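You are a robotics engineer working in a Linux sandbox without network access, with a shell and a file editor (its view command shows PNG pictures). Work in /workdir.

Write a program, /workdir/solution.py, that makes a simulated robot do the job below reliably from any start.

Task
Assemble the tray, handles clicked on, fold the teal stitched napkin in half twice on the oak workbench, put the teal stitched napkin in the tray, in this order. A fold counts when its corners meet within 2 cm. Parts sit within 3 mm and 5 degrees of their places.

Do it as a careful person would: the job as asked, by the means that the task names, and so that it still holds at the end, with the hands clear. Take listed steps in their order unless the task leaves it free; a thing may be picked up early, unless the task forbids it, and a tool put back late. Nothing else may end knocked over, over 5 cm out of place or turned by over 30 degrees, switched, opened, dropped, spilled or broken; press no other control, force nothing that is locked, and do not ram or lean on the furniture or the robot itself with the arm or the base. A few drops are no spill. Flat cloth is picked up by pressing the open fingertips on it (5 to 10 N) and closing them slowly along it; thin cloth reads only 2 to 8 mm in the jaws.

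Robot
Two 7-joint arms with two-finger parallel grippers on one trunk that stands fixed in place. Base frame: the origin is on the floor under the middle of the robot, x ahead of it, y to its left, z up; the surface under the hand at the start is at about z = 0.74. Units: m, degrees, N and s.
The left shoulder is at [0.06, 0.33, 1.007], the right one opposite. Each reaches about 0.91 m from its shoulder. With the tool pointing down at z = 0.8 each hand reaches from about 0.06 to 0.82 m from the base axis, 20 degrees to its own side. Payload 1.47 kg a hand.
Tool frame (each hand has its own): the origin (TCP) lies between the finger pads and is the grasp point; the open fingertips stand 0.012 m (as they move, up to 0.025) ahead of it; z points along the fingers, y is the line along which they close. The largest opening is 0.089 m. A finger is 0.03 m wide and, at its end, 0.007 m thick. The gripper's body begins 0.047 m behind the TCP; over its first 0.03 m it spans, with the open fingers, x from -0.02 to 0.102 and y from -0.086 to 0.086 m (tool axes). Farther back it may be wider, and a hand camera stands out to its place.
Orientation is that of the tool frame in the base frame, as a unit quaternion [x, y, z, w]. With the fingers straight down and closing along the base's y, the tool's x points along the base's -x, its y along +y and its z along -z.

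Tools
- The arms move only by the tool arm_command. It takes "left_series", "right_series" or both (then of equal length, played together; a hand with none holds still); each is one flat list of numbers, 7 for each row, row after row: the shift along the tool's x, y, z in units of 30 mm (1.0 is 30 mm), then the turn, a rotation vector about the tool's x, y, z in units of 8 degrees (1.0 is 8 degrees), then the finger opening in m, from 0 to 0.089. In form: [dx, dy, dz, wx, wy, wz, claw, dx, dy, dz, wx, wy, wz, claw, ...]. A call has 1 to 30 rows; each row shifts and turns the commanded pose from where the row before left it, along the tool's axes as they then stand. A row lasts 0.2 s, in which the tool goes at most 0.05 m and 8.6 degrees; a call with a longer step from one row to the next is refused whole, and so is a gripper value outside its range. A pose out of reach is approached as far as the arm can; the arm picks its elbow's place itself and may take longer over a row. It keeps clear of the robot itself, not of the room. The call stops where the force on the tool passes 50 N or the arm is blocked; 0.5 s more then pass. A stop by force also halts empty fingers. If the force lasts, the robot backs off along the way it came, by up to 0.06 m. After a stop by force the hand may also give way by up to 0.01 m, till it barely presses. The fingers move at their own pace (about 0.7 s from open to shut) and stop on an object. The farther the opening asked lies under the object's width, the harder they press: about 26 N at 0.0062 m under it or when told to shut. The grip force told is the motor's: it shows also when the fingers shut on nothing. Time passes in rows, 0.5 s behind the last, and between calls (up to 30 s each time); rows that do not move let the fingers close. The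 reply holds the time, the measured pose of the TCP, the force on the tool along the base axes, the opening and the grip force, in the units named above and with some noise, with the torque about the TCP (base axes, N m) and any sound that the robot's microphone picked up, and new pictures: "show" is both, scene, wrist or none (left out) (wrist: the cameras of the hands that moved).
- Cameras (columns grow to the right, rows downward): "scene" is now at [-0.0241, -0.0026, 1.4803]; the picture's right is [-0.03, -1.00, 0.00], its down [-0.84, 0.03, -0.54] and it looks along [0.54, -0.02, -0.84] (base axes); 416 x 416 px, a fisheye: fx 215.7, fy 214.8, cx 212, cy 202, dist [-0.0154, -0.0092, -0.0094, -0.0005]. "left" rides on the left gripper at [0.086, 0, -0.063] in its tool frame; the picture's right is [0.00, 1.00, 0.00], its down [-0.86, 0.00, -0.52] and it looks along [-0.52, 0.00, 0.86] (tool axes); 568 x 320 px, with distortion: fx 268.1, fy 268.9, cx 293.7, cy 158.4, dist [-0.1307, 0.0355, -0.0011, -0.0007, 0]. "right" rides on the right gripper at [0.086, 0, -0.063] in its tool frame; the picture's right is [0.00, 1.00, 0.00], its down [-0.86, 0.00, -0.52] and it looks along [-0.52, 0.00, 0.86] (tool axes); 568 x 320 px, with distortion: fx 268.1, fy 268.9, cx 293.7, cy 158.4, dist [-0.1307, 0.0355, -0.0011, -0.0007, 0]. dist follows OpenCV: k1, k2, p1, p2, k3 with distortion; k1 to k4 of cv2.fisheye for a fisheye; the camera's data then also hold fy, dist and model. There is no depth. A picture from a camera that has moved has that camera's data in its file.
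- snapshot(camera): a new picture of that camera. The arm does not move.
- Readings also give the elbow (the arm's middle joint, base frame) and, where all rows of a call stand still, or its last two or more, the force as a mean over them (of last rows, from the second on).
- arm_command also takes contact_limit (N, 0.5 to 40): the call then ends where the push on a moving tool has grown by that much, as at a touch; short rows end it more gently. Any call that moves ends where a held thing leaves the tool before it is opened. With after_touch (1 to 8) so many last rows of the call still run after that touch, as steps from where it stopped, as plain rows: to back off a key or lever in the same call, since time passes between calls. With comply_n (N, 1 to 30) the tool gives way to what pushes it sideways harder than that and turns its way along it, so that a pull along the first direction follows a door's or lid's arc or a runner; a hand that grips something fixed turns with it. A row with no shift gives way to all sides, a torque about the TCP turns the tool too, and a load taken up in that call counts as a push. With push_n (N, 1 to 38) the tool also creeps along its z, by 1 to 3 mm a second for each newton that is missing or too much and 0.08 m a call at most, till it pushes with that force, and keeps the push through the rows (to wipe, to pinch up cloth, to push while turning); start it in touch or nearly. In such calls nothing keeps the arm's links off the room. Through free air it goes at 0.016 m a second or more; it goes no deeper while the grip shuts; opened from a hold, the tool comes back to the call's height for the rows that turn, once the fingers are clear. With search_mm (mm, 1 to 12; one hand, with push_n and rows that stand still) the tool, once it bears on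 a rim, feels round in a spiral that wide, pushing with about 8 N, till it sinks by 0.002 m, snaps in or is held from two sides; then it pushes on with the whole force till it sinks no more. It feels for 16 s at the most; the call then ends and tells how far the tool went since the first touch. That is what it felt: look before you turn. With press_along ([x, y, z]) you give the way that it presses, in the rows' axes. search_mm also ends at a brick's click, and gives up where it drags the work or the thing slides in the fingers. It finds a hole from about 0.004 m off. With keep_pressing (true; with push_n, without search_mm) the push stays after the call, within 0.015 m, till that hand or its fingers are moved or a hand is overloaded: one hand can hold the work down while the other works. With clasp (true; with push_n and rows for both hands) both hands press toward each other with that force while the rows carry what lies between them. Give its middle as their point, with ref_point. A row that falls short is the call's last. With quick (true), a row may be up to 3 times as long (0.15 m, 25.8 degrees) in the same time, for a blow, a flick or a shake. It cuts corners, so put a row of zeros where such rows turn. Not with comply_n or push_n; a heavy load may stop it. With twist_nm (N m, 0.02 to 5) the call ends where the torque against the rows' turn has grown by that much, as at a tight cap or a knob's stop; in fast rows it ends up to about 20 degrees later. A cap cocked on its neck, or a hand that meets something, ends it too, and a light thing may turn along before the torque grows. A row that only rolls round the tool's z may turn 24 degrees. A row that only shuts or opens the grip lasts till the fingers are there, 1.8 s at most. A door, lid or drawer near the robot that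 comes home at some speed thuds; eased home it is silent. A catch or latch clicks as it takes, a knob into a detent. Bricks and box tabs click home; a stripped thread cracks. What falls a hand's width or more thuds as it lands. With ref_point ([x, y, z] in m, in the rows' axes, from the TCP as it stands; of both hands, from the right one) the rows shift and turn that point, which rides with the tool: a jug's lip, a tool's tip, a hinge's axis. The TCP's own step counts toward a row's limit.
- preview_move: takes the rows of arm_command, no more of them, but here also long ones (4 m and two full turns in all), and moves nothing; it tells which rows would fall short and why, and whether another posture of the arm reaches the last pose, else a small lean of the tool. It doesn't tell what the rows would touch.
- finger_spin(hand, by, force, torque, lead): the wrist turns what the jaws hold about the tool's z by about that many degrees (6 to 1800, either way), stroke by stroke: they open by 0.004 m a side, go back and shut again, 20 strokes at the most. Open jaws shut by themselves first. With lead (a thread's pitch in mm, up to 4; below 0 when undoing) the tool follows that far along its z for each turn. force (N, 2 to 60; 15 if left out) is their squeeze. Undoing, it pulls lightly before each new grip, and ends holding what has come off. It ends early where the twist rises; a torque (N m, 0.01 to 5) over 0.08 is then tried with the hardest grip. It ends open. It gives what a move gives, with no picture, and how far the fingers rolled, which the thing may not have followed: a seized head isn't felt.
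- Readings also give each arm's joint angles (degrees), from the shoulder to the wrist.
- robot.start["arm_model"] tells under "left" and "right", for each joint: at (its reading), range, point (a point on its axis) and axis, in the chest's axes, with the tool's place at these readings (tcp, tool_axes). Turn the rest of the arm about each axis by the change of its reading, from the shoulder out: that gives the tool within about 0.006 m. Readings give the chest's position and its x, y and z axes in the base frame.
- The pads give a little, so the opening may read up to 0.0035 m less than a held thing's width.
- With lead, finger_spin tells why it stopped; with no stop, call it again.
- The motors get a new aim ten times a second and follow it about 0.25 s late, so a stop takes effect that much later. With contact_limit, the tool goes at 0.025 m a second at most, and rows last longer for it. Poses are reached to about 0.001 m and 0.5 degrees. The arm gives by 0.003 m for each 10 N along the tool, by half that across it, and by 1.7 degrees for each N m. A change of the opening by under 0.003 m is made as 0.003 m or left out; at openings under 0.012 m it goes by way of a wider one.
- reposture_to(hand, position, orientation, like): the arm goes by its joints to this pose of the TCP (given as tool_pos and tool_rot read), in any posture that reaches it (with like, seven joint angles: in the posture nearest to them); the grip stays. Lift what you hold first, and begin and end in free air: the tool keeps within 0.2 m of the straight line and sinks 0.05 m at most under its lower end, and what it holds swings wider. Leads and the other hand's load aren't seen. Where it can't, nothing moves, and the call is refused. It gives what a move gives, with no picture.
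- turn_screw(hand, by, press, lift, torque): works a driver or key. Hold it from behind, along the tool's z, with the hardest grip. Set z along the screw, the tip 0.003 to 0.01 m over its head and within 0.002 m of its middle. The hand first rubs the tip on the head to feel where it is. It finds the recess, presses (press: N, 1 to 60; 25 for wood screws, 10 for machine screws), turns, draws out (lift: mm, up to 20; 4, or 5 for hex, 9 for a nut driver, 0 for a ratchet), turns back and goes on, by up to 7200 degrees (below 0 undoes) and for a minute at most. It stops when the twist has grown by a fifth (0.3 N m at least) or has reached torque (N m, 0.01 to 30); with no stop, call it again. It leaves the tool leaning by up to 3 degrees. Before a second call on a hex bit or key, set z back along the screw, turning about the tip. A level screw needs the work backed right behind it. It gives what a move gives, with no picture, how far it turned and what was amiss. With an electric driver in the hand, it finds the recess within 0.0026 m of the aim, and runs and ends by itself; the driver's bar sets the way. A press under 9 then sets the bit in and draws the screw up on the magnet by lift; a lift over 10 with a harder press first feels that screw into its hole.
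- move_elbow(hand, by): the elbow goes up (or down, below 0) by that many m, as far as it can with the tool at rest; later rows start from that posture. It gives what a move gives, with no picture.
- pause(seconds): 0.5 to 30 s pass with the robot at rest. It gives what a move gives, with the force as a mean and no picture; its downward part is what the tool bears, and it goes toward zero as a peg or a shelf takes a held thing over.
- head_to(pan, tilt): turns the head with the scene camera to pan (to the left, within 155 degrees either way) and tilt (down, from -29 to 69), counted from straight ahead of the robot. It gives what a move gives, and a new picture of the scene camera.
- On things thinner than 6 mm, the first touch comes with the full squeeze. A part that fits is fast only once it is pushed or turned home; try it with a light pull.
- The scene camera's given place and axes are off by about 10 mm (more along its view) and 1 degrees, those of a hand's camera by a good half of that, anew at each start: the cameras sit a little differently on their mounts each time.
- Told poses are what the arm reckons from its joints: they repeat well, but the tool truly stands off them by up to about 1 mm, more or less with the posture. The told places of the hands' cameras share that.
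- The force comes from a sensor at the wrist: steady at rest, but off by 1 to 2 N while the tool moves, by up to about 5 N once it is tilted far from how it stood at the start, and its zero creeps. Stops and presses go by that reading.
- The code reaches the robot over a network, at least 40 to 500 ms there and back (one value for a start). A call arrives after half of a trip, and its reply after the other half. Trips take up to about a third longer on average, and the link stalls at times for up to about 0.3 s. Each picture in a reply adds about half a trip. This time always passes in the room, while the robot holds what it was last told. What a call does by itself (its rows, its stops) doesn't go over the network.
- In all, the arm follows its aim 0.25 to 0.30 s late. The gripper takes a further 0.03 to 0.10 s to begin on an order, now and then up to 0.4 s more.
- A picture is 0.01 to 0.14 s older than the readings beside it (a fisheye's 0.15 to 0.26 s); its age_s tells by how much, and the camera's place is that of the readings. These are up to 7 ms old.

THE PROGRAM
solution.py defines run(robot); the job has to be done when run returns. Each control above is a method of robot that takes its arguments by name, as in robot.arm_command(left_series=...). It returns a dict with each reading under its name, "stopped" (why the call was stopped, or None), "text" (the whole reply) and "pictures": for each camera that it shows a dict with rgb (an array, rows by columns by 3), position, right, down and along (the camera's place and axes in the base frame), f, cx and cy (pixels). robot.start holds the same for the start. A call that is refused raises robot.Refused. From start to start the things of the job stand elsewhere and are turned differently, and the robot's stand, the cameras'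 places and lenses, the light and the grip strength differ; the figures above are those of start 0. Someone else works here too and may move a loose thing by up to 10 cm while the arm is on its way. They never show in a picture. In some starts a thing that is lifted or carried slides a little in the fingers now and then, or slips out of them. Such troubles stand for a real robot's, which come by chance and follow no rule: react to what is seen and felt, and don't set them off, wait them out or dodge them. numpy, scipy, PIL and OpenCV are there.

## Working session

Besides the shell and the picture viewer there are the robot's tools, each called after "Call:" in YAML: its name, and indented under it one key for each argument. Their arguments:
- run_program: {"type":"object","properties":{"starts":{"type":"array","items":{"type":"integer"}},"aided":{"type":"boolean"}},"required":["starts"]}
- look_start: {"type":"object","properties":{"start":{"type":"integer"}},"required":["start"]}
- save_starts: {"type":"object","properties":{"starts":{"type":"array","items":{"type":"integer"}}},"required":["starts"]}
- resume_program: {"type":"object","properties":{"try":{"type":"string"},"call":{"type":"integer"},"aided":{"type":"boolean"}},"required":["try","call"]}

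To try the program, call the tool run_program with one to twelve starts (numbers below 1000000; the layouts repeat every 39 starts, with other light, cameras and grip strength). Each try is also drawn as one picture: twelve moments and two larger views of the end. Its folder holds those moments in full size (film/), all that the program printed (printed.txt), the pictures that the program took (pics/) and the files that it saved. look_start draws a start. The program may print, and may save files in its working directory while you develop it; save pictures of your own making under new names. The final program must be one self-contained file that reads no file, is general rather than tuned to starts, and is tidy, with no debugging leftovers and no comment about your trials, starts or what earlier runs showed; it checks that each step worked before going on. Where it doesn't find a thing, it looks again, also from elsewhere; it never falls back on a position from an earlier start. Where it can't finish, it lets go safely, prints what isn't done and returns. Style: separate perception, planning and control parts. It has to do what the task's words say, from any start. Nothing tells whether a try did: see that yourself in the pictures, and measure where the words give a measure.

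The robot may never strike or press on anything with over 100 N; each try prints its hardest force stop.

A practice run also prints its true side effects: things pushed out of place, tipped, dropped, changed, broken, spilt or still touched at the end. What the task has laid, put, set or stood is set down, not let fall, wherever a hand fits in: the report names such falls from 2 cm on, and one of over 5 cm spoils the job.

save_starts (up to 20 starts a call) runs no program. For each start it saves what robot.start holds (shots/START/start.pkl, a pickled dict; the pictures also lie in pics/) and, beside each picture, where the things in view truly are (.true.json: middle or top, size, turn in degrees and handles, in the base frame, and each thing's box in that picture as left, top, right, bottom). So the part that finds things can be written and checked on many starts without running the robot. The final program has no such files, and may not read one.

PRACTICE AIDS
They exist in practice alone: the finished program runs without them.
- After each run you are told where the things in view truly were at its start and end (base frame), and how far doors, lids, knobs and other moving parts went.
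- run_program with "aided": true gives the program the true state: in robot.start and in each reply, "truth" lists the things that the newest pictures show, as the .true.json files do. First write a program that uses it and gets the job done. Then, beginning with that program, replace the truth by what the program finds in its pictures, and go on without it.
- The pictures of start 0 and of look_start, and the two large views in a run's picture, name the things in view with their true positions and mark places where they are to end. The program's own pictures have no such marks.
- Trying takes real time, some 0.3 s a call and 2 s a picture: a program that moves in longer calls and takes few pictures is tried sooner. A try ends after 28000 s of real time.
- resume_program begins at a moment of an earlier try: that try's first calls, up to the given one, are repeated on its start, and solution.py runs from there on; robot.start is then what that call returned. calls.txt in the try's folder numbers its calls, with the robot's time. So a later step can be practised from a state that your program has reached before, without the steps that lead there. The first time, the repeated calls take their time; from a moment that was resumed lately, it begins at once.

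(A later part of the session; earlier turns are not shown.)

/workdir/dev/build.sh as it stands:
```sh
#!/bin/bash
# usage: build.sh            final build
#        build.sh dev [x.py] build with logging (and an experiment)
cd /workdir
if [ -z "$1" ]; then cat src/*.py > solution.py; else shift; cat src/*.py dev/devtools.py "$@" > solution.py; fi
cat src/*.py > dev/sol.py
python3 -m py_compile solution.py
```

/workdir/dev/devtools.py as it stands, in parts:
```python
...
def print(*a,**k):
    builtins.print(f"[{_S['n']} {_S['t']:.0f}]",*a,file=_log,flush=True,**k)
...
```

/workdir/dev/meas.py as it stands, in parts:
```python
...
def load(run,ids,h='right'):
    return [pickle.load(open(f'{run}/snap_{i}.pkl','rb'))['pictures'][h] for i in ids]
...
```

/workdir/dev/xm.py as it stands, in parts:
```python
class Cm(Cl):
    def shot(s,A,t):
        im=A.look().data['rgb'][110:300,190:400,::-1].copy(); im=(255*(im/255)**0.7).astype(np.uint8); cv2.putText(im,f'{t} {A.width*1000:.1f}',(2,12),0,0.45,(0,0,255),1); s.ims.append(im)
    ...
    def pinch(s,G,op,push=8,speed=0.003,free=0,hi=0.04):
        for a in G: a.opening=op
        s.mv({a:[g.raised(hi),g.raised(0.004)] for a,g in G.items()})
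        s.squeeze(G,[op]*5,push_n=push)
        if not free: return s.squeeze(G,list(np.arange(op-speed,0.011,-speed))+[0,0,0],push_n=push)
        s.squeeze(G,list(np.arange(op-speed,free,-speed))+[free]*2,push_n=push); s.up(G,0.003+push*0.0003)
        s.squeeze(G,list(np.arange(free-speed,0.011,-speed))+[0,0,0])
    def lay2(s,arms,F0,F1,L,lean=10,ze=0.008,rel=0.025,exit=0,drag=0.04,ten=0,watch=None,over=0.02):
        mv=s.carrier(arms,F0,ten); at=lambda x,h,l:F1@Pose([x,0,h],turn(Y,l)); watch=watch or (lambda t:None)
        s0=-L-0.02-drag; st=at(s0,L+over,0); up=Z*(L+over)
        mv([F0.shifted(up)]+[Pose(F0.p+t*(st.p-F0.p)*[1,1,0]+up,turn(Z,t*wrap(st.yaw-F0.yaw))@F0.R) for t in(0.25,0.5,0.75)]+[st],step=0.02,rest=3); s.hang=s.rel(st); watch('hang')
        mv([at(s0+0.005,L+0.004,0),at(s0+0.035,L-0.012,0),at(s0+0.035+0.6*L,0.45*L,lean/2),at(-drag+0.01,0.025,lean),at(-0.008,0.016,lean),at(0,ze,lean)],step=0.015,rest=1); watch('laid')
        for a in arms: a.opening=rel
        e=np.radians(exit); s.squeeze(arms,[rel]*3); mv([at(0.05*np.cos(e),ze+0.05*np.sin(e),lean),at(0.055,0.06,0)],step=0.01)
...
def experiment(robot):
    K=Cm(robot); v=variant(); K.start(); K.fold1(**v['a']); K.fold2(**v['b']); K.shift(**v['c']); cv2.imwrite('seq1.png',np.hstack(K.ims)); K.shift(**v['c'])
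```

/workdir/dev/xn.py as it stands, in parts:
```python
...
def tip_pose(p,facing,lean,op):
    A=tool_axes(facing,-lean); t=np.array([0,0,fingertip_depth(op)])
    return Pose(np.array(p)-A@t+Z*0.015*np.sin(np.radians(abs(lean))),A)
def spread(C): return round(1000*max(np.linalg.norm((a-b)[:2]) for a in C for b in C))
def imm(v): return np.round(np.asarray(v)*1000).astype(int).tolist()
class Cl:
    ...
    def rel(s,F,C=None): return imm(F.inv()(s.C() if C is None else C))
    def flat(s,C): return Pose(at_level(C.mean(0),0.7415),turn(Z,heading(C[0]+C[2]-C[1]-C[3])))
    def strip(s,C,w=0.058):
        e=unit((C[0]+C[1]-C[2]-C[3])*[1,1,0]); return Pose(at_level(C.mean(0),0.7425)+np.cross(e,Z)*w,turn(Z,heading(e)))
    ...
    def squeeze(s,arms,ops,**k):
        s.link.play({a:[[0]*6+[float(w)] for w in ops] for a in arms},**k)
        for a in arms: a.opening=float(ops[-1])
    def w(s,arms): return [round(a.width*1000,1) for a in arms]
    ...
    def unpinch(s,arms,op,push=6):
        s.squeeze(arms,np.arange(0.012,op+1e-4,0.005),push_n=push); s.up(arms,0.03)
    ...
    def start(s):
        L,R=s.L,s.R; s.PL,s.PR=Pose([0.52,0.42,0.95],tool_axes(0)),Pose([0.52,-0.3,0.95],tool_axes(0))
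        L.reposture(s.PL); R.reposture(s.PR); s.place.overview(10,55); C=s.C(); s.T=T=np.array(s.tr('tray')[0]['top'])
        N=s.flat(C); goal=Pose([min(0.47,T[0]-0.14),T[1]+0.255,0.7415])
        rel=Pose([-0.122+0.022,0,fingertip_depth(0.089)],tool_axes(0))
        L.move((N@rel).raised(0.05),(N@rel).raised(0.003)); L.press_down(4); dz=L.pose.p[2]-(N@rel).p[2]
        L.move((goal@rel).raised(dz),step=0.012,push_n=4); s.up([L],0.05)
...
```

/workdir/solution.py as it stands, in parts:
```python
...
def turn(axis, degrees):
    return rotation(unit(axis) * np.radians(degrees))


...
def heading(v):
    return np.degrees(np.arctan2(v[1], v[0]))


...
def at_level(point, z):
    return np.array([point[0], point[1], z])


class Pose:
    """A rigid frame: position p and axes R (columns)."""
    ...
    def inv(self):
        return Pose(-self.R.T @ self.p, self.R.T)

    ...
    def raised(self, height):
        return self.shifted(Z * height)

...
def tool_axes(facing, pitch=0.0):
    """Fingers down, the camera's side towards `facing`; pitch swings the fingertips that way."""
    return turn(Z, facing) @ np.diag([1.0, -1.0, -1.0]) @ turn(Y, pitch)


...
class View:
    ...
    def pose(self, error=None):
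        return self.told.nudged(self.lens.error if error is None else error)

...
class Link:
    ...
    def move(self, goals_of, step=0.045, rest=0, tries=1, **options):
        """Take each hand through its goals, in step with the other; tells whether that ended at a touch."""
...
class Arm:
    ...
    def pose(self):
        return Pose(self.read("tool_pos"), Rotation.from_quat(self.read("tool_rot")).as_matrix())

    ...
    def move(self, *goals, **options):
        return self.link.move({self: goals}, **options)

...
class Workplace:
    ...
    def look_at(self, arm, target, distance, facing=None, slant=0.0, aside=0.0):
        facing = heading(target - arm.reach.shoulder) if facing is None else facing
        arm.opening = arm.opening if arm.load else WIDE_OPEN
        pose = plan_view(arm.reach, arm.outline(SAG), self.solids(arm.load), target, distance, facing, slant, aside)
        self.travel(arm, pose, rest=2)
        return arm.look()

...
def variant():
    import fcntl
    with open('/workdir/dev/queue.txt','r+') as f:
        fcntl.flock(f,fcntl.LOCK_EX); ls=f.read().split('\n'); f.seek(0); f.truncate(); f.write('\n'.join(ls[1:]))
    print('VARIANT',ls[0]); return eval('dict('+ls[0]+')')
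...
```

```bash
cd /workdir && d=runs/031_start0; tail -60 $d/solution.py | cut -c1-280 | grep -v "^$" | tail -52; cat dev/x_n9.py
```

```text
    V=View(pic,Lens()); rgb=cv2.GaussianBlur(V.rgb,(0,0),0.8)+4; c=np.log(rgb[...,2]/rgb[...,0]); g=rgb[...,1]
    cb=np.median(c); gb=np.median(g); m=((c>cb+0.25)&(g>0.85*gb)).astype(np.uint8)
    cs=max(cv2.findContours(m,cv2.RETR_EXTERNAL,cv2.CHAIN_APPROX_NONE)[0],key=cv2.contourArea)[:,0].astype(float)
    P=V.on_level(cs,z)[:,:2].astype(np.float32); (cx,cy),(w,h),a=cv2.minAreaRect(P)
    if a>45: a-=90; w,h=h,w
    print('S rect',mm([cx,cy,w,h]).round().tolist(),round(a),'fill',round(cv2.contourArea(P)/w/h,2)); return np.array([cx,cy,z]),w,h,a
def firm(K,arms,G,op,push=8,lim=0.005):
    for t in range(4):
        K.pinch(arms,[g.shifted(g.R[:,0]*0.003*(t%3)) for g in G],op,push,slow=1,hi=0.03)
        for k in range(2):
            if all(A.width<lim for A in arms): return
            rows=[[[0]*6+[w if A.width>=lim else 0] for w in (0.014,0.014,0.014,0,0,0,0)] for A in arms]
            (play2(K.L,K.R,*rows,push_n=3) if len(arms)==2 else arms[0].play(rows[0],push_n=3)); print('S again',[A.width for A in arms])
        if all(A.width<lim for A in arms) or t==3: return
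        for A in arms: A.opening=op+0.006
        K.play(arms,[[0]*6+[w] for w in np.arange(0.012,op+0.0061,0.004)],push_n=6); K.mv(arms,[[A.pose.shifted(Z*0.02)] for A in arms])
def lay3(K,arms,F0,F1,length,lean=20,ten=0,over=0.02,ze=0.01,rel=0.03,mode=0):
    mv=K.carrier(arms,F0,ten); at=lambda x,h,l:F1@Pose([x,0,h],turn(Y,l))
    s0=-length-0.035; st=at(s0,length+over,0)
    mv([F0.shifted(Z*(length+over))]+[Pose(F0.p+t*(st.p-F0.p)*[1,1,0]+Z*(length+over),turn(Z,t*wrap(heading(st.R[:,0])-heading(F0.R[:,0])))@F0.R) for t in(0.25,0.5,0.75)]+[st],step=0.02,rest=3); print('S hang',K.rel(st))
    mv([at(s0,length+0.008,0),at(s0+0.02,length-0.008,0),at(s0+0.02+0.6*length,0.45*length,lean/2),at(-0.015,0.02,lean),at(0,ze,lean)],step=0.015,rest=1)
    if mode==2:
        mv([at(0.003,0.003,0)],step=0.005); K.play(arms,arms[0].still(3),push_n=4)
        for A in arms: A.opening=rel
        K.play(arms,[[0]*6+[w] for w in np.arange(0.012,rel+0.001,0.004)],push_n=5); K.mv(arms,[[A.pose.shifted(Z*0.05)] for A in arms]); return
    for A in arms: A.opening=rel
    if mode==0: mv([at(0.016,ze+0.003,lean)],step=0.004); mv([at(0.05,ze+0.01,lean),at(0.06,0.07,lean)],step=0.012)
    else: K.play(arms,arms[0].still(2)); mv([at(0.04,ze,lean)],step=0.008); mv([at(0.06,0.07,lean)],step=0.03)
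def run(robot):
    v=dict(op=0.045,lean=25,ze=0.008,rel=0.012,mode=1,off=0.025,op2=0.045,off3=0.015,op3=0.04,ten=0.003,sh=0.0015,psi=-2,sh2=0.001,b=0.02); K=Cl(robot,v); L,R=K.L,K.R
    def top(n,c): C=K.top(n,c); return C,nap_rect(pickle.load(open(n+'.pkl','rb')))
    C=K.start(); T=K.T; op=v['op']; kw={k:v[k] for k in('lean','ze','rel','mode')}
    for t in range(4):
        C=K.C(); N=K.flat(C); e=N.R[:,1]
        G=[tip_pose(((C[a]+C[b])/2-s*e*v['b']-N.R[:,0]*v['sh'])*[1,1,0]+Z*0.7415,heading(s*e),0,op) for a,b,s in((0,1,1),(2,3,-1))]
        K.pinch([L,R],G,op,9); d=N.inv()(K.C())-N.inv()(C); print('S pinch',np.round(d[:,:2]*1000).astype(int).tolist())
        if max(abs(d[0,0]+d[1,0]),abs(d[2,0]+d[3,0]))<0.008 or t==3: break
        L.opening=R.opening=op+0.01; K.play([L,R],[[0]*6+[w] for w in np.arange(0.012,op+0.0101,0.004)],push_n=6); K.mv([L,R],[[A.pose.shifted(Z*0.02)] for A in (L,R)])
    save('p1l',L.look()); save('p1r',R.look())
    mv=K.carrier([L,R],N,v['ten']); mv([N.shifted(Z*0.03)],step=0.015,rest=2); d=N.inv()(K.C())-N.inv()(C); print('S tent',np.round(d[:,:2]*1000).astype(int).tolist(),L.width,R.width)
    F1=Pose([0.41,T[1]+0.245,0.7415]); lay3(K,[L,R],N.shifted(Z*0.03),F1,0.112,over=0.02,**kw)
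    R.reposture(K.PR); C,(c,w,h,a)=top('w1',F1([-0.04,0,0])); print('RESULT1',[mm((C[a]-C[b]))[:2].tolist() for a,b in((0,1),(2,3))],K.topz)
    F0=K.strip(C); op=v['op2']
    F0=F0.shifted(-F0.R[:,0]*v['sh2']); arms=[L]; G=[tip_pose(F0([0,v['off'],0]),heading(-F0.R[:,1])+v['psi'],0,op)]
    firm(K,arms,G,op); print('S pinch',K.rel(F0,K.C()-C+F0.p))
    F1=Pose([0.45,T[1]+0.215,0.7435]); lay3(K,arms,F0,F1,0.112,**kw)
    C,(c,w,h,a)=top('w2',F1([-0.04,0,0])); print('RESULT2',spread(C),K.rel(F1),K.topz)
    op=v['op3']; S=Pose(c,turn(Z,a)); k=S.inv()(C)
    F0=S@Pose([w/2-0.022,0,0]); off=v['off3']; F1=Pose([0.45,T[1]+0.215,0.7435])
    firm(K,[L],[tip_pose(F0([0,off,0]),a+90,0,op)],op); print('S pinch',K.rel(F0,K.C()-C+F0.p))
    lay3(K,[L],F0,F1,0.108,**kw)
    C,_=top('w3',F1([-0.04,0,0])); print('RESULT3',spread(C),K.rel(F1),K.topz)
def run(robot):
    v=dict(seed=0); K=Cl(robot,v,[1,2,0,3]); L,R=K.L,K.R; rng=np.random.default_rng(v['seed'])
    for t in range(24):
        C=K.C(); F0=K.strip(C); loc=F0.inv()(C)
        op=rng.choice([0.04,0.05,0.06,0.07]); off=rng.choice([0.02,0.03,0.04]); sh=rng.uniform(-0.01,0.01); push=rng.choice([5,9])
        g=tip_pose(F0([sh,off,0]),heading(-F0.R[:,1]),0,op)
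        K.pinch([L],[g],op,push,hi=0.03,slow=1); w0=L.width; d0=F0.inv()(K.C())-loc
        L.play([[0]*6+[w] for w in (0.014,0.014,0.014,0,0,0,0)],push_n=3)
        w1=L.width
        print('T',t,'op',op,'off',off,'sh',round(sh*1000),'push',push,'w',mm([w0,w1]).tolist(),'pinch',np.round(d0[:,0]*1000).tolist(),'state',np.round((loc[[0,2]]-loc[[1,3]])[:,:2]*1000).tolist(),round(1000*(loc[0,0]-loc[2,0])))
        L.play([[0]*6+[w] for w in np.arange(0.012,op+0.0121,0.004)],push_n=6); L.opening=op+0.012; L.jog(Z*0.03)
        C=K.C()
        if max(np.linalg.norm((C[0]-C[1])[:2]),np.linalg.norm((C[2]-C[3])[:2]))>0.025: break
    K.top('w2',C.mean(0))
```

```bash
cd /workdir && for d in runs/032_start*; do echo $d; grep -h -E "RESULT[12]|VARIANT|S pinch|tent|hang|again" $d/log.txt $d/printed.txt | cut -c1-140 | awk '{print} /RESULT2/{exit}' | sed 's/, /,/g'; done | head -90
```

```text
runs/032_start0
VARIANT op2=0.04,off=0.03,sh=-0.0015,op3=0.034,in3=0.016,lean=10,ze=0.006
S pinch [-16,22,-15,20]
S hang [[13,125,-108],[12,117,-109],[8,-118,-115],[-4,-107,-124]]
RESULT1 [[14.0,0.0],[12.0,-1.0]] 0.763
S pinch [[-24,10,0],[-27,12,0],[23,11,0],[32,10,0]]
S hang [[1,55,-108],[5,69,-104],[1,48,-112],[-14,57,-106]]
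RESULT2 23.4 [[-98,49,-2],[-90,71,-3],[-103,56,-2],[-95,71,0]] 0.794
runs/032_start1
VARIANT op2=0.036,off=0.032,lean=10,ze=0.006
S pinch [-16,22,-20,18]
S hang [[11,124,-109],[-7,125,-110],[6,-119,-111],[-26,-113,-113]]
RESULT1 [[5.0,-2.0],[10.0,-2.0]] 0.758
S again [0.0072]
S again [0.0067]
S again [0.0023]
S pinch [[-22,11,0],[-28,14,0],[10,12,0],[21,14,-1]]
S hang [[-5,66,-105],[0,73,-101],[-16,67,-123],[-32,57,-102]]
RESULT2 27.7 [[-99,58,-3],[-92,62,-3],[-118,64,-3],[-93,76,-2]] 0.792
runs/032_start11
VARIANT op2=0.06,off=0.025
S pinch [-16,21,-18,22]
S hang [[-11,120,-111],[-14,121,-106],[2,-122,-113],[-1,-116,-111]]
RESULT1 [[1.0,-2.0],[0.0,-3.0]] 0.761
S again [0.0059]
S pinch [[-30,4,0],[-34,7,0],[32,10,0],[33,8,0]]
S hang [[4,63,-100],[6,59,-97],[2,57,-103],[-2,52,-97]]
RESULT2 12.2 [[-88,71,-1],[-86,66,-3],[-94,63,-3],[-90,59,0]] 0.78
runs/032_start12
VARIANT op2=0.032,off=0.03,sh=-0.0015,op3=0.034,in3=0.016
S pinch [-16,21,-17,22]
S hang [[-7,121,-112],[-9,120,-108],[2,-117,-112],[-2,-119,-112]]
RESULT1 [[-2.0,-2.0],[5.0,-2.0]] 0.755
S again [0.0077]
S again [0.0067]
S again [0.0067]
S pinch [[-31,10,0],[-35,13,0],[26,17,0],[32,17,0]]
S hang [[3,66,-99],[1,60,-99],[-6,62,-109],[-5,69,-99]]
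RESULT2 19.9 [[-92,67,-3],[-85,61,-4],[-99,75,-3],[-91,80,-1]] 0.77
runs/032_start13
VARIANT op2=0.04,off=0.025,sh=-0.0015,op3=0.034,in3=0.016
S pinch [-17,22,-17,22]
S hang [[-10,122,-108],[-11,118,-110],[0,-122,-113],[-5,-118,-110]]
RESULT1 [[4.0,1.0],[-2.0,1.0]] 0.755
S again [0.0063]
S again [0.006]
S again [0.0063]
S again [0.006]
S pinch [[-23,8,0],[-32,14,0],[33,7,0],[31,6,0]]
S hang [[24,71,-137],[15,85,-87],[37,29,-137],[-21,63,-91]]
RESULT2 62.2 [[-88,77,-3],[-56,69,2],[-93,19,-3],[-67,32,15]] 0.766
runs/032_start2
VARIANT op2=0.04,off=0.03
S pinch [-17,21,-17,22]
S hang [[-7,122,-110],[-8,118,-112],[-1,-121,-112],[-6,-118,-109]]
RESULT1 [[2.0,-1.0],[-2.0,-1.0]] 0.751
S pinch [[-26,7,0],[-27,8,0],[23,12,0],[31,16,1]]
S hang [[7,61,-108],[10,64,-105],[3,60,-111],[-7,50,-106]]
RESULT2 10.0 [[-102,53,-2],[-96,58,-3],[-106,58,-1],[-99,58,3]] 0.761
runs/032_start22
VARIANT op2=0.04,off=0.025,lean=10,ze=0.006
S pinch [-17,21,-18,25]
S hang [[-4,123,-111],[-5,117,-113],[0,-121,-113],[-5,-120,-109]]
RESULT1 [[4.0,2.0],[-4.0,2.0]] 0.75
S pinch [[-22,4,0],[-26,6,1],[18,2,0],[23,3,0]]
S hang [[-4,59,-110],[13,61,-104],[-9,61,-112],[-20,48,-105]]
RESULT2 17.2 [[-102,53,-3],[-93,61,-3],[-105,60,-3],[-107,51,2]] 0.764
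runs/032_start24
VARIANT op2=0.04,off=0.02
S pinch [-16,24,-19,21]
S hang [[5,117,-117],[-5,130,-96],[11,-127,-113],[1,-113,-112]]
RESULT1 [[-18.0,-11.0],[-1.0,-11.0]] 0.758
S pinch [[-22,6,0],[-23,8,0],[16,4,0],[24,7,-1]]
S hang [[8,66,-105],[13,46,-115],[1,67,-120],[-3,64,-98]]
RESULT2 25.6 [[-98,64,-3],[-105,48,-3],[-112,68,-3],[-92,70,0]] 0.772
runs/032_start4
VARIANT op2=0.06,off=0.02,lean=10,ze=0.006
S pinch [-16,21,-17,24]
S hang [[-4,124,-110],[-5,117,-112],[1,-121,-113],[-3,-119,-110]]
RESULT1 [[4.0,3.0],[-3.0,2.0]] 0.75
S pinch [[-28,-1,0],[-29,-2,0],[29,2,0],[29,1,0]]
S hang [[6,57,-101],[7,61,-93],[-3,58,-103],[-8,52,-100]]
RESULT2 11.7 [[-91,53,-3],[-84,57,-3],[-95,59,-3],[-95,53,2]] 0.766
runs/032_start9
VARIANT op2=0.036,off=0.025
S pinch [-17,22,-17,23]
S hang [[-1,122,-111],[-5,116,-113],[-2,-122,-112],[-6,-118,-112]]
RESULT1 [[2.0,0.0],[-1.0,-1.0]] 0.75
S again [0.0068]
S again [0.0064]
```

```bash
cd /workdir && for r in 039 040 041 042 043; do for d in runs/${r}_start*; do echo -n "${d##*/} "; grep -h -E "RESULT[12]|VARIANT" $d/log.txt | sed 's/^\[[0-9 ]*\] //; s/, /,/g; s/dict//g;s/VARIANT//;s/RESULT/R/' | cut -c1-135 | tr '\n' '|'; echo; done; done | tail -26
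```

```text
041_start0  a=(op=0.04,way=-1,exit=50,lean=35),b=(op=0.06,exit=50)|
041_start11  a=(op=0.06,way=1,exit=50,lean=25),b=(op=0.06,exit=50)|
041_start12  a=(op=0.04,way=-1,exit=0,lean=35),b=(op=0.08,exit=0)|
041_start13  a=(op=0.06,way=-1,exit=50,lean=35),b=(op=0.06,exit=50)|
041_start2  a=(op=0.06,way=-1,exit=0,lean=35),b=(op=0.08,exit=0)|
041_start22  a=(op=0.06,way=1,exit=0,lean=25),b=(op=0.08,exit=0)|
041_start33  a=(op=0.04,way=1,exit=0,lean=25),b=(op=0.08,exit=0)|
041_start4  a=(op=0.04,way=1,exit=50,lean=25),b=(op=0.06,exit=50)|
042_start0  a=(op=0.08,push=3,free=0.02),b=(op=0.08,push=3,free=0.02),c=(ang=45,off=(0.045,-0.045))|
042_start11  a=(op=0.045,push=8,free=0),b=(op=0.06,push=8,free=0),c=(ang=90,off=(0.04,-0.05))|R1 [[-2,-14],[25,-17]] 22 w [2.0,2.3] in [-19,27,-23,16] hang [-103,-102,-103,-119]|R2 33 [-88,42] [[4,-3],[-2,1],[-12,-12],[9,14]] 22 w [7.6] hang [-98,-108,-111,-87]|
042_start12  a=(op=0.08,push=8,free=0.02),b=(op=0.08,push=8,free=0.02),c=(ang=90,off=(0.04,-0.05))|R1 [[3,-1],[4,-1]] 19 w [3.8,3.2] in [-36,38,-40,38] hang [-86,-82,-86,-87]|R2 22 [-44,38] [[-4,-13],[6,3],[-4,3],[3,8]] 38 w [3.8] hang [-87,-83,-83,-77]|
042_start13  a=(op=0.045,push=3,free=0.02),b=(op=0.06,push=3,free=0.02),c=(ang=0,off=(0.05,-0.04))|R1 [[-13,-8],[-3,-8]] 16 w [2.4,2.7] in [-7,15,-18,20] hang [-123,-106,-107,-101]|R2 32 [-88,41] [[-5,0],[-9,-13],[-2,5],[15,8]] 31 w [3.3] hang [-99,-105,-99,-87]|
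042_start2  a=(op=0.045,push=8,free=0.02),b=(op=0.06,push=8,free=0.02),c=(ang=45,off=(0.045,-0.045))|R1 [[-9,-5],[2,-6]] 16 w [2.3,2.3] in [-29,21,-16,22] hang [-95,-102,-104,-104]|R2 29 [-97,38] [[-14,-3],[2,-6],[-1,1],[13,8]] 44 w [2.7] hang [-114,-103,-99,-88]|
042_start22  a=(op=0.06,push=3,free=0.02),b=(op=0.06,push=3,free=0.02),c=(ang=90,off=(0.04,-0.05))|R1 [[2,-6],[11,-7]] 9 w [2.1,4.0] in [-28,26,-27,19] hang [-97,-96,-95,-103]|R2 24 [-94,38] [[-11,-6],[0,6],[1,-5],[10,6]] 22 w [2.7] hang [-112,-104,-97,-86]|
042_start3  a=(op=0.06,push=8,free=0.02),b=(op=0.06,push=8,free=0.02),c=(ang=0,off=(0.05,-0.04))|
042_start33  a=(op=0.06,push=3,free=0),b=(op=0.06,push=3,free=0),c=(ang=0,off=(0.05,-0.04))|R1 [[3,1],[1,1]] 18 w [2.9,2.3] in [-29,27,-26,32] hang [-99,-101,-98,-95]|R2 41 [-81,41] [[-19,10],[17,-10],[-6,-2],[7,2]] 20 w [6.4] hang [-113,-81,-102,-98]|
042_start4  a=(op=0.08,push=8,free=0),b=(op=0.08,push=8,free=0),c=(ang=0,off=(0.05,-0.04))|R1 [[-2,-2],[-1,-4]] 20 w [7.2,5.1] in [-35,38,-38,38] hang [-98,-94,-96,-92]|R2 27 [-60,54] [[-10,3],[-5,5],[-1,-6],[16,-2]] 32 w [6.8] hang [-81,-78,-92,-82]|
042_start5  a=(op=0.08,push=3,free=0),b=(op=0.08,push=3,free=0),c=(ang=90,off=(0.04,-0.05))|R1 [[-3,-2],[-6,-2]] 17 w [7.7,2.9] in [-37,34,-38,39] hang [-83,-91,-91,-87]|R2 66 [-64,33] [[39,-24],[-12,14],[-25,-6],[-2,16]] 49 w [6.7] hang [-114,-90,-114,-89]|
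042_start6  a=(op=0.045,push=3,free=0),b=(op=0.06,push=3,free=0),c=(ang=45,off=(0.045,-0.045))|R1 [[-2,-11],[15,-11]] 13 w [3.2,2.3] in [-19,23,-23,17] hang [-106,-99,-100,-113]|R2 28 [-97,40] [[8,5],[2,1],[-14,-13],[5,6]] 19 w [7.2] hang [-92,-104,-113,-94]|
042_start8  a=(op=0.06,push=8,free=0),b=(op=0.06,push=8,free=0),c=(ang=45,off=(0.045,-0.045))|R1 [[-3,-2],[3,-3]] 16 w [2.4,3.2] in [-27,31,-27,32] hang [-92,-101,-102,-102]|R2 13 [-85,48] [[-5,-3],[5,2],[-6,-3],[6,4]] 27 w [4.5] hang [-101,-92,-104,-94]|
043_start11  push=3|R1 [[3,0],[5,-2]] 13|
043_start12  op=0.07|R1 [[-3,-9],[11,-9]] 11|
043_start33  push=8|R1 [[1,-3],[6,-5]] 18|
043_start4  push=8|R1 [[6,-3],[12,-4]] 16|
043_start5  push=8|R1 [[18,5],[0,5]] 26|
043_start8  push=3|R1 [[5,2],[1,1]] 20|
```

```bash
cd /workdir && python3 - <<'E'
import json,glob,collections
N=collections.Counter()
for s in range(39):
    f=sorted(glob.glob(f'shots/{s}/pics/*scene*.true.json'))
    T=json.load(open(f[0])); T=T if isinstance(T,list) else T.get('things',T)
    for t in T: N[t['name']]+=1
    if s in (0,22):
        for t in T: print({k:v for k,v in t.items() if k in('name','centre','top','size','yaw')})
print(N)
E
cat src/40_plan.py | sed -n 1,125p
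```

```text
{'name': 'notched tray side', 'centre': [0.588, -0.17, 0.767], 'size': [0.196, 0.006, 0.042], 'yaw': 0.0}
{'name': 'plain tray side', 'centre': [0.588, -0.216, 0.763], 'size': [0.196, 0.006, 0.034], 'yaw': 0.0}
{'name': 'notched tray side', 'centre': [0.588, -0.262, 0.767], 'size': [0.196, 0.006, 0.042], 'yaw': 0.0}
{'name': 'plain tray side', 'centre': [0.588, -0.308, 0.763], 'size': [0.196, 0.006, 0.034], 'yaw': 0.0}
{'name': 'brass handle', 'centre': [0.738, -0.337, 0.744], 'size': [0.044, 0.01, 0.036], 'yaw': -130.0}
{'name': 'brass handle', 'centre': [0.463, -0.348, 0.748], 'size': [0.044, 0.01, 0.036], 'yaw': -152.0}
{'name': 'teal stitched napkin', 'centre': [0.542, 0.271, 0.741]}
{'name': 'oak workbench', 'top': [0.598, -0.34, 0.74], 'size': [1.69, 0.79], 'yaw': -90.0}
{'name': 'tray', 'top': [0.588, -0.025, 0.754], 'size': [0.16, 0.16], 'yaw': -90.0}
{'name': 'tray parts board', 'centre': [0.588, -0.16, 0.751], 'size': [0.5, 0.22, 0.022], 'yaw': -90.0}
{'name': 'napkin tray', 'centre': [0.588, -0.025, 0.75], 'size': [0.196, 0.196, 0.008], 'yaw': -90.0}
{'name': 'notched tray side', 'centre': [0.588, -0.32, 0.767], 'size': [0.196, 0.006, 0.042], 'yaw': 0.0}
{'name': 'plain tray side', 'centre': [0.588, -0.366, 0.763], 'size': [0.196, 0.006, 0.034], 'yaw': 0.0}
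{'name': 'notched tray side', 'centre': [0.588, -0.412, 0.767], 'size': [0.196, 0.006, 0.042], 'yaw': 0.0}
{'name': 'plain tray side', 'centre': [0.588, -0.458, 0.763], 'size': [0.196, 0.006, 0.034], 'yaw': 0.0}
{'name': 'brass handle', 'centre': [0.666, -0.487, 0.75], 'size': [0.044, 0.01, 0.036], 'yaw': -1.0}
{'name': 'brass handle', 'centre': [0.491, -0.508, 0.75], 'size': [0.044, 0.01, 0.036], 'yaw': -82.0}
{'name': 'teal stitched napkin', 'centre': [0.551, 0.112, 0.741]}
{'name': 'oak workbench', 'top': [0.598, -0.49, 0.74], 'size': [1.69, 0.79], 'yaw': -90.0}
{'name': 'tray', 'top': [0.588, -0.175, 0.754], 'size': [0.16, 0.16], 'yaw': -90.0}
{'name': 'napkin tray', 'centre': [0.588, -0.175, 0.75], 'size': [0.196, 0.196, 0.008], 'yaw': -90.0}
{'name': 'tray parts board', 'centre': [0.588, -0.31, 0.751], 'size': [0.5, 0.22, 0.022], 'yaw': -90.0}
Counter({'notched tray side': 78, 'plain tray side': 78, 'brass handle': 77, 'teal stitched napkin': 39, 'oak workbench': 39, 'tray': 39, 'napkin tray': 34, 'tray parts board': 18})


# ======================================================================================
# Planning: what an arm can reach, where it looks from, how it grips and which way it goes
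# ======================================================================================
class Reach:
    """One arm's kinematics."""

    WRIST_BACK, WRIST_OFFSET, STRETCH = 0.247, 0.076, 0.6485

    def __init__(self, readings, hand):
        model = readings["arm_model"][hand]
        chest = Pose(readings["chest position"], np.array(readings["chest axes"]).T)
        self.points, self.axes = chest(model["point"]), unit(model["axis"]) @ chest.R.T
        self.shoulder, self.zero_angles = self.points[0], np.radians(model["at"])
        self.zero_tool = chest @ Pose(model["tcp"], np.array(model["tool_axes"]).T)
        self.limits = np.array(model["range"], float)

    def to_wrist(self, pose):
        return pose.p - self.WRIST_BACK * pose.R[:, 2] - self.shoulder

    def spare(self, pose):
        """How much farther the arm could stretch at this pose of the tool."""
        v = self.to_wrist(pose)
        along = v @ pose.R[:, 2]
        return self.STRETCH - np.hypot(along, np.sqrt(max(v @ v - along ** 2, 0.0)) - self.WRIST_OFFSET)

    def roll(self, pose):
        """The tool's turn away from facing straight out from the shoulder."""
        return wrap(self._split(pose.R)[0] - heading(self.to_wrist(pose)))

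    @staticmethod
    def _split(R):
        """Axes as (facing, lean): the upright tool's heading and the turn that leans it."""
        axis = np.array([R[1, 2], -R[0, 2], 0.0])
        lean = unit(axis) * np.arctan2(length(axis), -R[2, 2])
        return heading(rotation(lean).T @ R[:, 0]), lean

    def _forward(self, angles):
        frame, points, axes = Pose(), [], []
        for point, axis, angle in zip(self.points, self.axes, angles - self.zero_angles):
            points.append(frame(point))
            axes.append(frame.R @ axis)
            R = rotation(axis * angle)
            frame = frame @ Pose(point - R @ point, R)
        return frame @ self.zero_tool, np.array(points), np.array(axes)

    def angles(self, goal):
        """Joint angles for the pose with the elbow straight up, whatever the joints' limits."""
        angles = np.radians([heading(self.to_wrist(goal)), 20.0, 0.0, 110.0, 0.0, 50.0, -self.roll(goal)])
        for _ in range(40):
            tool, points, axes = self._forward(angles)
            error = np.r_[goal.p - tool.p, 0.3 * rotation_vector(goal.R @ tool.R.T)]
            if length(error) < 2 * MM:
                break
            jacobian = np.r_[np.cross(axes, tool.p - points).T, 0.3 * axes.T] * [1, 1, 0, 1, 1, 1, 1]
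            step = jacobian.T @ np.linalg.solve(jacobian @ jacobian.T + 1e-4 * np.eye(6), error)
            angles = angles + step * min(1.0, 0.3 / max(np.abs(step).max(), 1e-9))
        return np.degrees(angles)

    def nearly_allows(self, pose):
        return self.spare(pose) > 3 * MM and abs(self.roll(pose)) < 150

    def allows(self, pose):
        if not self.nearly_allows(pose):
            return False
        angles = self.angles(pose)
        return bool(np.all((angles > self.limits[:, 0] + 1) & (angles < self.limits[:, 1] - 1)) and abs(angles[6]) < 155)

    def between(self, a, b, step, count=1):
        """Poses from a (left out) to b; the wrist goes the way round that keeps it in range."""
        (facing, lean_a), (facing_b, lean_b) = self._split(a.R), self._split(b.R)
        swing = self.roll(b) - self.roll(a)
        swing += wrap(facing_b - facing - swing)
        angle = abs(swing) + np.degrees(length(lean_b - lean_a))
        count = int(max(count, np.ceil(length(b.p - a.p) / step), np.ceil(angle / 8.0)))
        return [Pose(a.p + t * (b.p - a.p), rotation(lean_a + t * (lean_b - lean_a)) @ tool_axes(facing + t * swing))
                for t in np.arange(1, count + 1) / count]

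    def leaned_in(self, pose, about, spare=0.012):
        """The pose, leaned about a point towards the shoulder as far as the reach needs."""
        axis = np.cross(Z, at_level(self.shoulder - about, 0.0))
        for degrees in range(0, 60, 4):
            leaned = pose.turned(axis, degrees, about)
            if self.spare(leaned) > spare:
                break
        return leaned


def plan_view(reach, outline, solids, target, distance, facing, slant=0.0, aside=0.0):
    """A pose from which the hand camera looks at the target; `slant` tips its view towards `facing`."""
    sight, axes = unit(CAMERA_SEAT.R[:, 2] + 0.12 * X), tool_axes(facing, slant + 25.0)
    for farther in np.arange(0.0, 0.2, 0.015):
        pose = Pose(target - axes @ (CAMERA_SEAT.p + sight * (distance + farther) + aside * Y), axes)
        pose = reach.leaned_in(pose, target)
        if keeps_clear(pose(outline), solids, 0.02):
            break
    return pose


def plan_route(reach, start, goal, outline, solids, margin=8 * MM):
    """Waypoints to the goal: straight if that is clear, else over what is in the way, as low as may be."""
    def clear(a, b):
        return all(keeps_clear(pose(outline), solids, margin) for pose in [a] + reach.between(a, b, 0.015))

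    if clear(start, goal):
        return [goal]
    for rise in np.arange(0.0, 0.16, 0.012):
        level = max(start.p[2], goal.p[2]) + rise
        up, over = (Pose(at_level(pose.p, level), pose.R) for pose in (start, goal))
        if clear(up, over):
            break
    return [up, over, goal]


class Grasp:
    """How a part is gripped: the tool's pose in its frame, the width between the jaws, and their opening before."""

    def __init__(self, tip, axes, width, opening):
        self.tool = Pose(tip - axes[:, 2] * fingertip_depth(width), axes)
        self.width, self.opening = width, opening

    def has_room(self, pose, solids):
        """Whether the gripper, open and shut, is clear of the solids with the part at this pose."""
        tool = pose @ self.tool
```

View /workdir/start0/pics/000_scene.png

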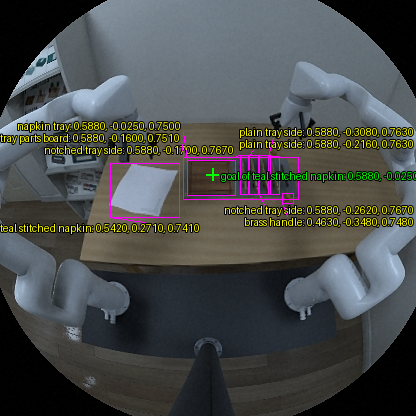

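```bash
cd /workdir && python3 - <<'E'
import json,glob,collections
G=collections.defaultdict(list)
for s in range(39):
    T=json.load(open(sorted(glob.glob(f'shots/{s}/pics/*scene*.true.json'))[0])); T=T if isinstance(T,list) else T.get('things',T)
    t=[t for t in T if t['name']=='tray'][0]['top']; b=[t for t in T if t['name']=='oak workbench'][0]
    G[(t[0],t[1],round(b['top'][0]-t[0],3),round(b['top'][1]-t[1],3))].append(s)
for k in sorted(G): print(k,G[k])
E
cat > dev/x_q1.py <<'E'
class Cq(Cm):
    def top(s,A,t,c,h=0.2):
        A.opening=0.089; A.move(A.pose.raised(0.04)); im=s.place.look_at(A,at_level(c,0.74),h,facing=0).data['rgb'][:,100:470,::-1]; im=cv2.resize(im,(220,190),interpolation=cv2.INTER_AREA); cv2.putText(im,t,(2,12),0,0.45,(0,0,255),1); s.ims.append(im)
    def away(s):
        R=s.R; R.move(R.pose.raised(0.05),Pose([0.45,s.T[1]-0.15,0.95],tool_axes(0)))
    def fold1(s,op=0.025,b=0.018,push=8,speed=0.003,ten=0.0015,sh=0,**k):
        L,R=s.L,s.R
        for t in range(3):
            C=s.C(); N=s.flat(C); e=N.R[:,1]
            s.pinch({A:tip_pose(at_level((C[i]+C[j])/2-q*e*b+N.R[:,0]*sh,0.7415),heading(e),0,op+0.002*t) for A,i,j,q in((L,0,1,1),(R,2,3,-1))},op+0.002*t,push,speed)
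            d=N.inv()(s.C())-N.inv()(C); w=s.w([L,R])
            if min(w)>0.8: break
            s.unpinch([L,R],op+0.004)
        F1=Pose([s.T[0]-0.14,s.T[1]+0.255,0.7415])
        s.lay2([L,R],N,F1,0.128-op*0.4,ten=ten,**k)
        C=s.C(); print('RESULT1',[imm(C[i]-C[j])[:2] for i,j in((0,1),(2,3))],s.topz,'w',w,'in',imm(d[:,0]),'hang',[h[2] for h in s.hang]); s.away()
    def fold2(s,op=0.054,off=0.025,push=8,speed=0.003,skew=0,lim=0.005,**k):
        L=s.L
        for t in range(3):
            C=s.C(); F=s.strip(C)@Pose([0,off,0],turn(Z,skew))
            s.pinch({L:tip_pose(F.p,heading(-F.R[:,1]),0,op)},op,push,speed); ws=s.w([L])
            for _ in range(2):
                if L.width>=lim: s.squeeze([L],(0.014,0.014,0.014,0,0,0,0),push_n=3); ws+=s.w([L])
            d=F.inv()(s.C())-F.inv()(C); print('S pinch2',ws,imm(d[:,:2]))
            if L.width<lim or t==2: break
            s.unpinch([L],op+0.006)
        s.F2=F1=Pose([s.T[0]-0.16,s.T[1]+0.33,0.7425],turn(Z,90))
        s.lay2([L],F,F1,0.124-op*0.4,**k); C=s.C(); l=F1.inv()(C); s.top(L,'two',s.t['centre'])
        print('RESULT2',spread(C),imm(l.mean(0)[:2]),imm((l-l.mean(0))[:,:2]),s.topz,'hang',[h[2] for h in s.hang])
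    def reset(s,mode,op=0.025):
        L=s.L; C=s.C(); c=C[3]; u=np.array([0,1,0.]); v=np.array([1.,0,0])
        p,f,ln={'across':(c+(u+v)*0.022,-45,0.315),'along':(c+(u+v)*0.022,45,0.315),'edge':(c+u*0.095+v*0.025,90,0.22),'side':(c+u*0.022+v*0.022,0,0.315)}[mode]
        s.pinch({L:tip_pose(at_level(p,0.745),f,0,op)},op,6,0.003); w=s.w([L]); y=s.T[1]+0.32
        at=lambda x,h:Pose([x,y,0.74+h+0.0245],tool_axes(90 if mode!='along' else 0)); x0=0.68; x1=x0-ln-0.06
        L.move(L.pose.raised(ln+0.02),at(x0,ln+0.02),step=0.02,rest=3); s.shot(L,'hang'); print('S hang',w,s.w([L]),s.rel(Pose(L.pose(Z*0.0245))))
        L.move(at(x0-0.005,ln),at(x0-0.04,ln-0.02),at(x1+0.03,0.03),at(x1,0.01),step=0.015)
        s.squeeze([L],[0]*4,push_n=4); s.unpinch([L],op+0.004); s.C(); s.top(L,mode,s.t['centre'],0.4); s.C(); print('RESULT3',mode,s.t['lies_open'],s.topz)
def experiment(robot):
    K=Cq(robot); K.ims=[]; v=variant(); K.start(); K.fold1(**v['a']); K.fold2(**v['b']); K.reset(v['c']); cv2.imwrite('seq1.png',np.hstack(K.ims))
E
python3 - <<'E'
import itertools
L=[]
for i in range(12):
    L.append(f"a=dict(op={[0.025,0.025,0.054][i%3]}),b=dict(op={[0.04,0.054,0.048,0.06][i//3]}),c='{['across','along','edge','side'][i%4]}'")
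open('/workdir/dev/queue.txt','w').write('\n'.join(L))
E
dev/build.sh dev dev/xn.py dev/xm.py dev/x_q1.py && python3 -m py_compile solution.py
```

```text
(0.588, -0.175, 0.01, -0.315) [22]
(0.588, -0.125, 0.01, -0.315) [27, 36]
(0.588, -0.075, 0.01, -0.315) [7, 13, 38]
(0.588, -0.025, 0.01, -0.315) [0, 1, 4, 5, 6, 19, 25, 30, 34, 37]
(0.638, -0.125, 0.01, -0.315) [2, 10]
(0.638, -0.075, 0.01, -0.315) [31]
(0.638, -0.025, 0.01, -0.315) [9, 33, 35]
(0.638, 0.025, 0.01, -0.315) [11, 17, 20, 32]
(0.688, -0.175, 0.01, -0.315) [23]
(0.688, -0.125, 0.01, -0.315) [12, 14, 16, 18]
(0.688, -0.075, 0.01, -0.315) [3, 8, 15, 28, 29]
(0.688, -0.025, 0.01, -0.315) [21]
(0.688, 0.025, 0.01, -0.315) [24, 26]
```

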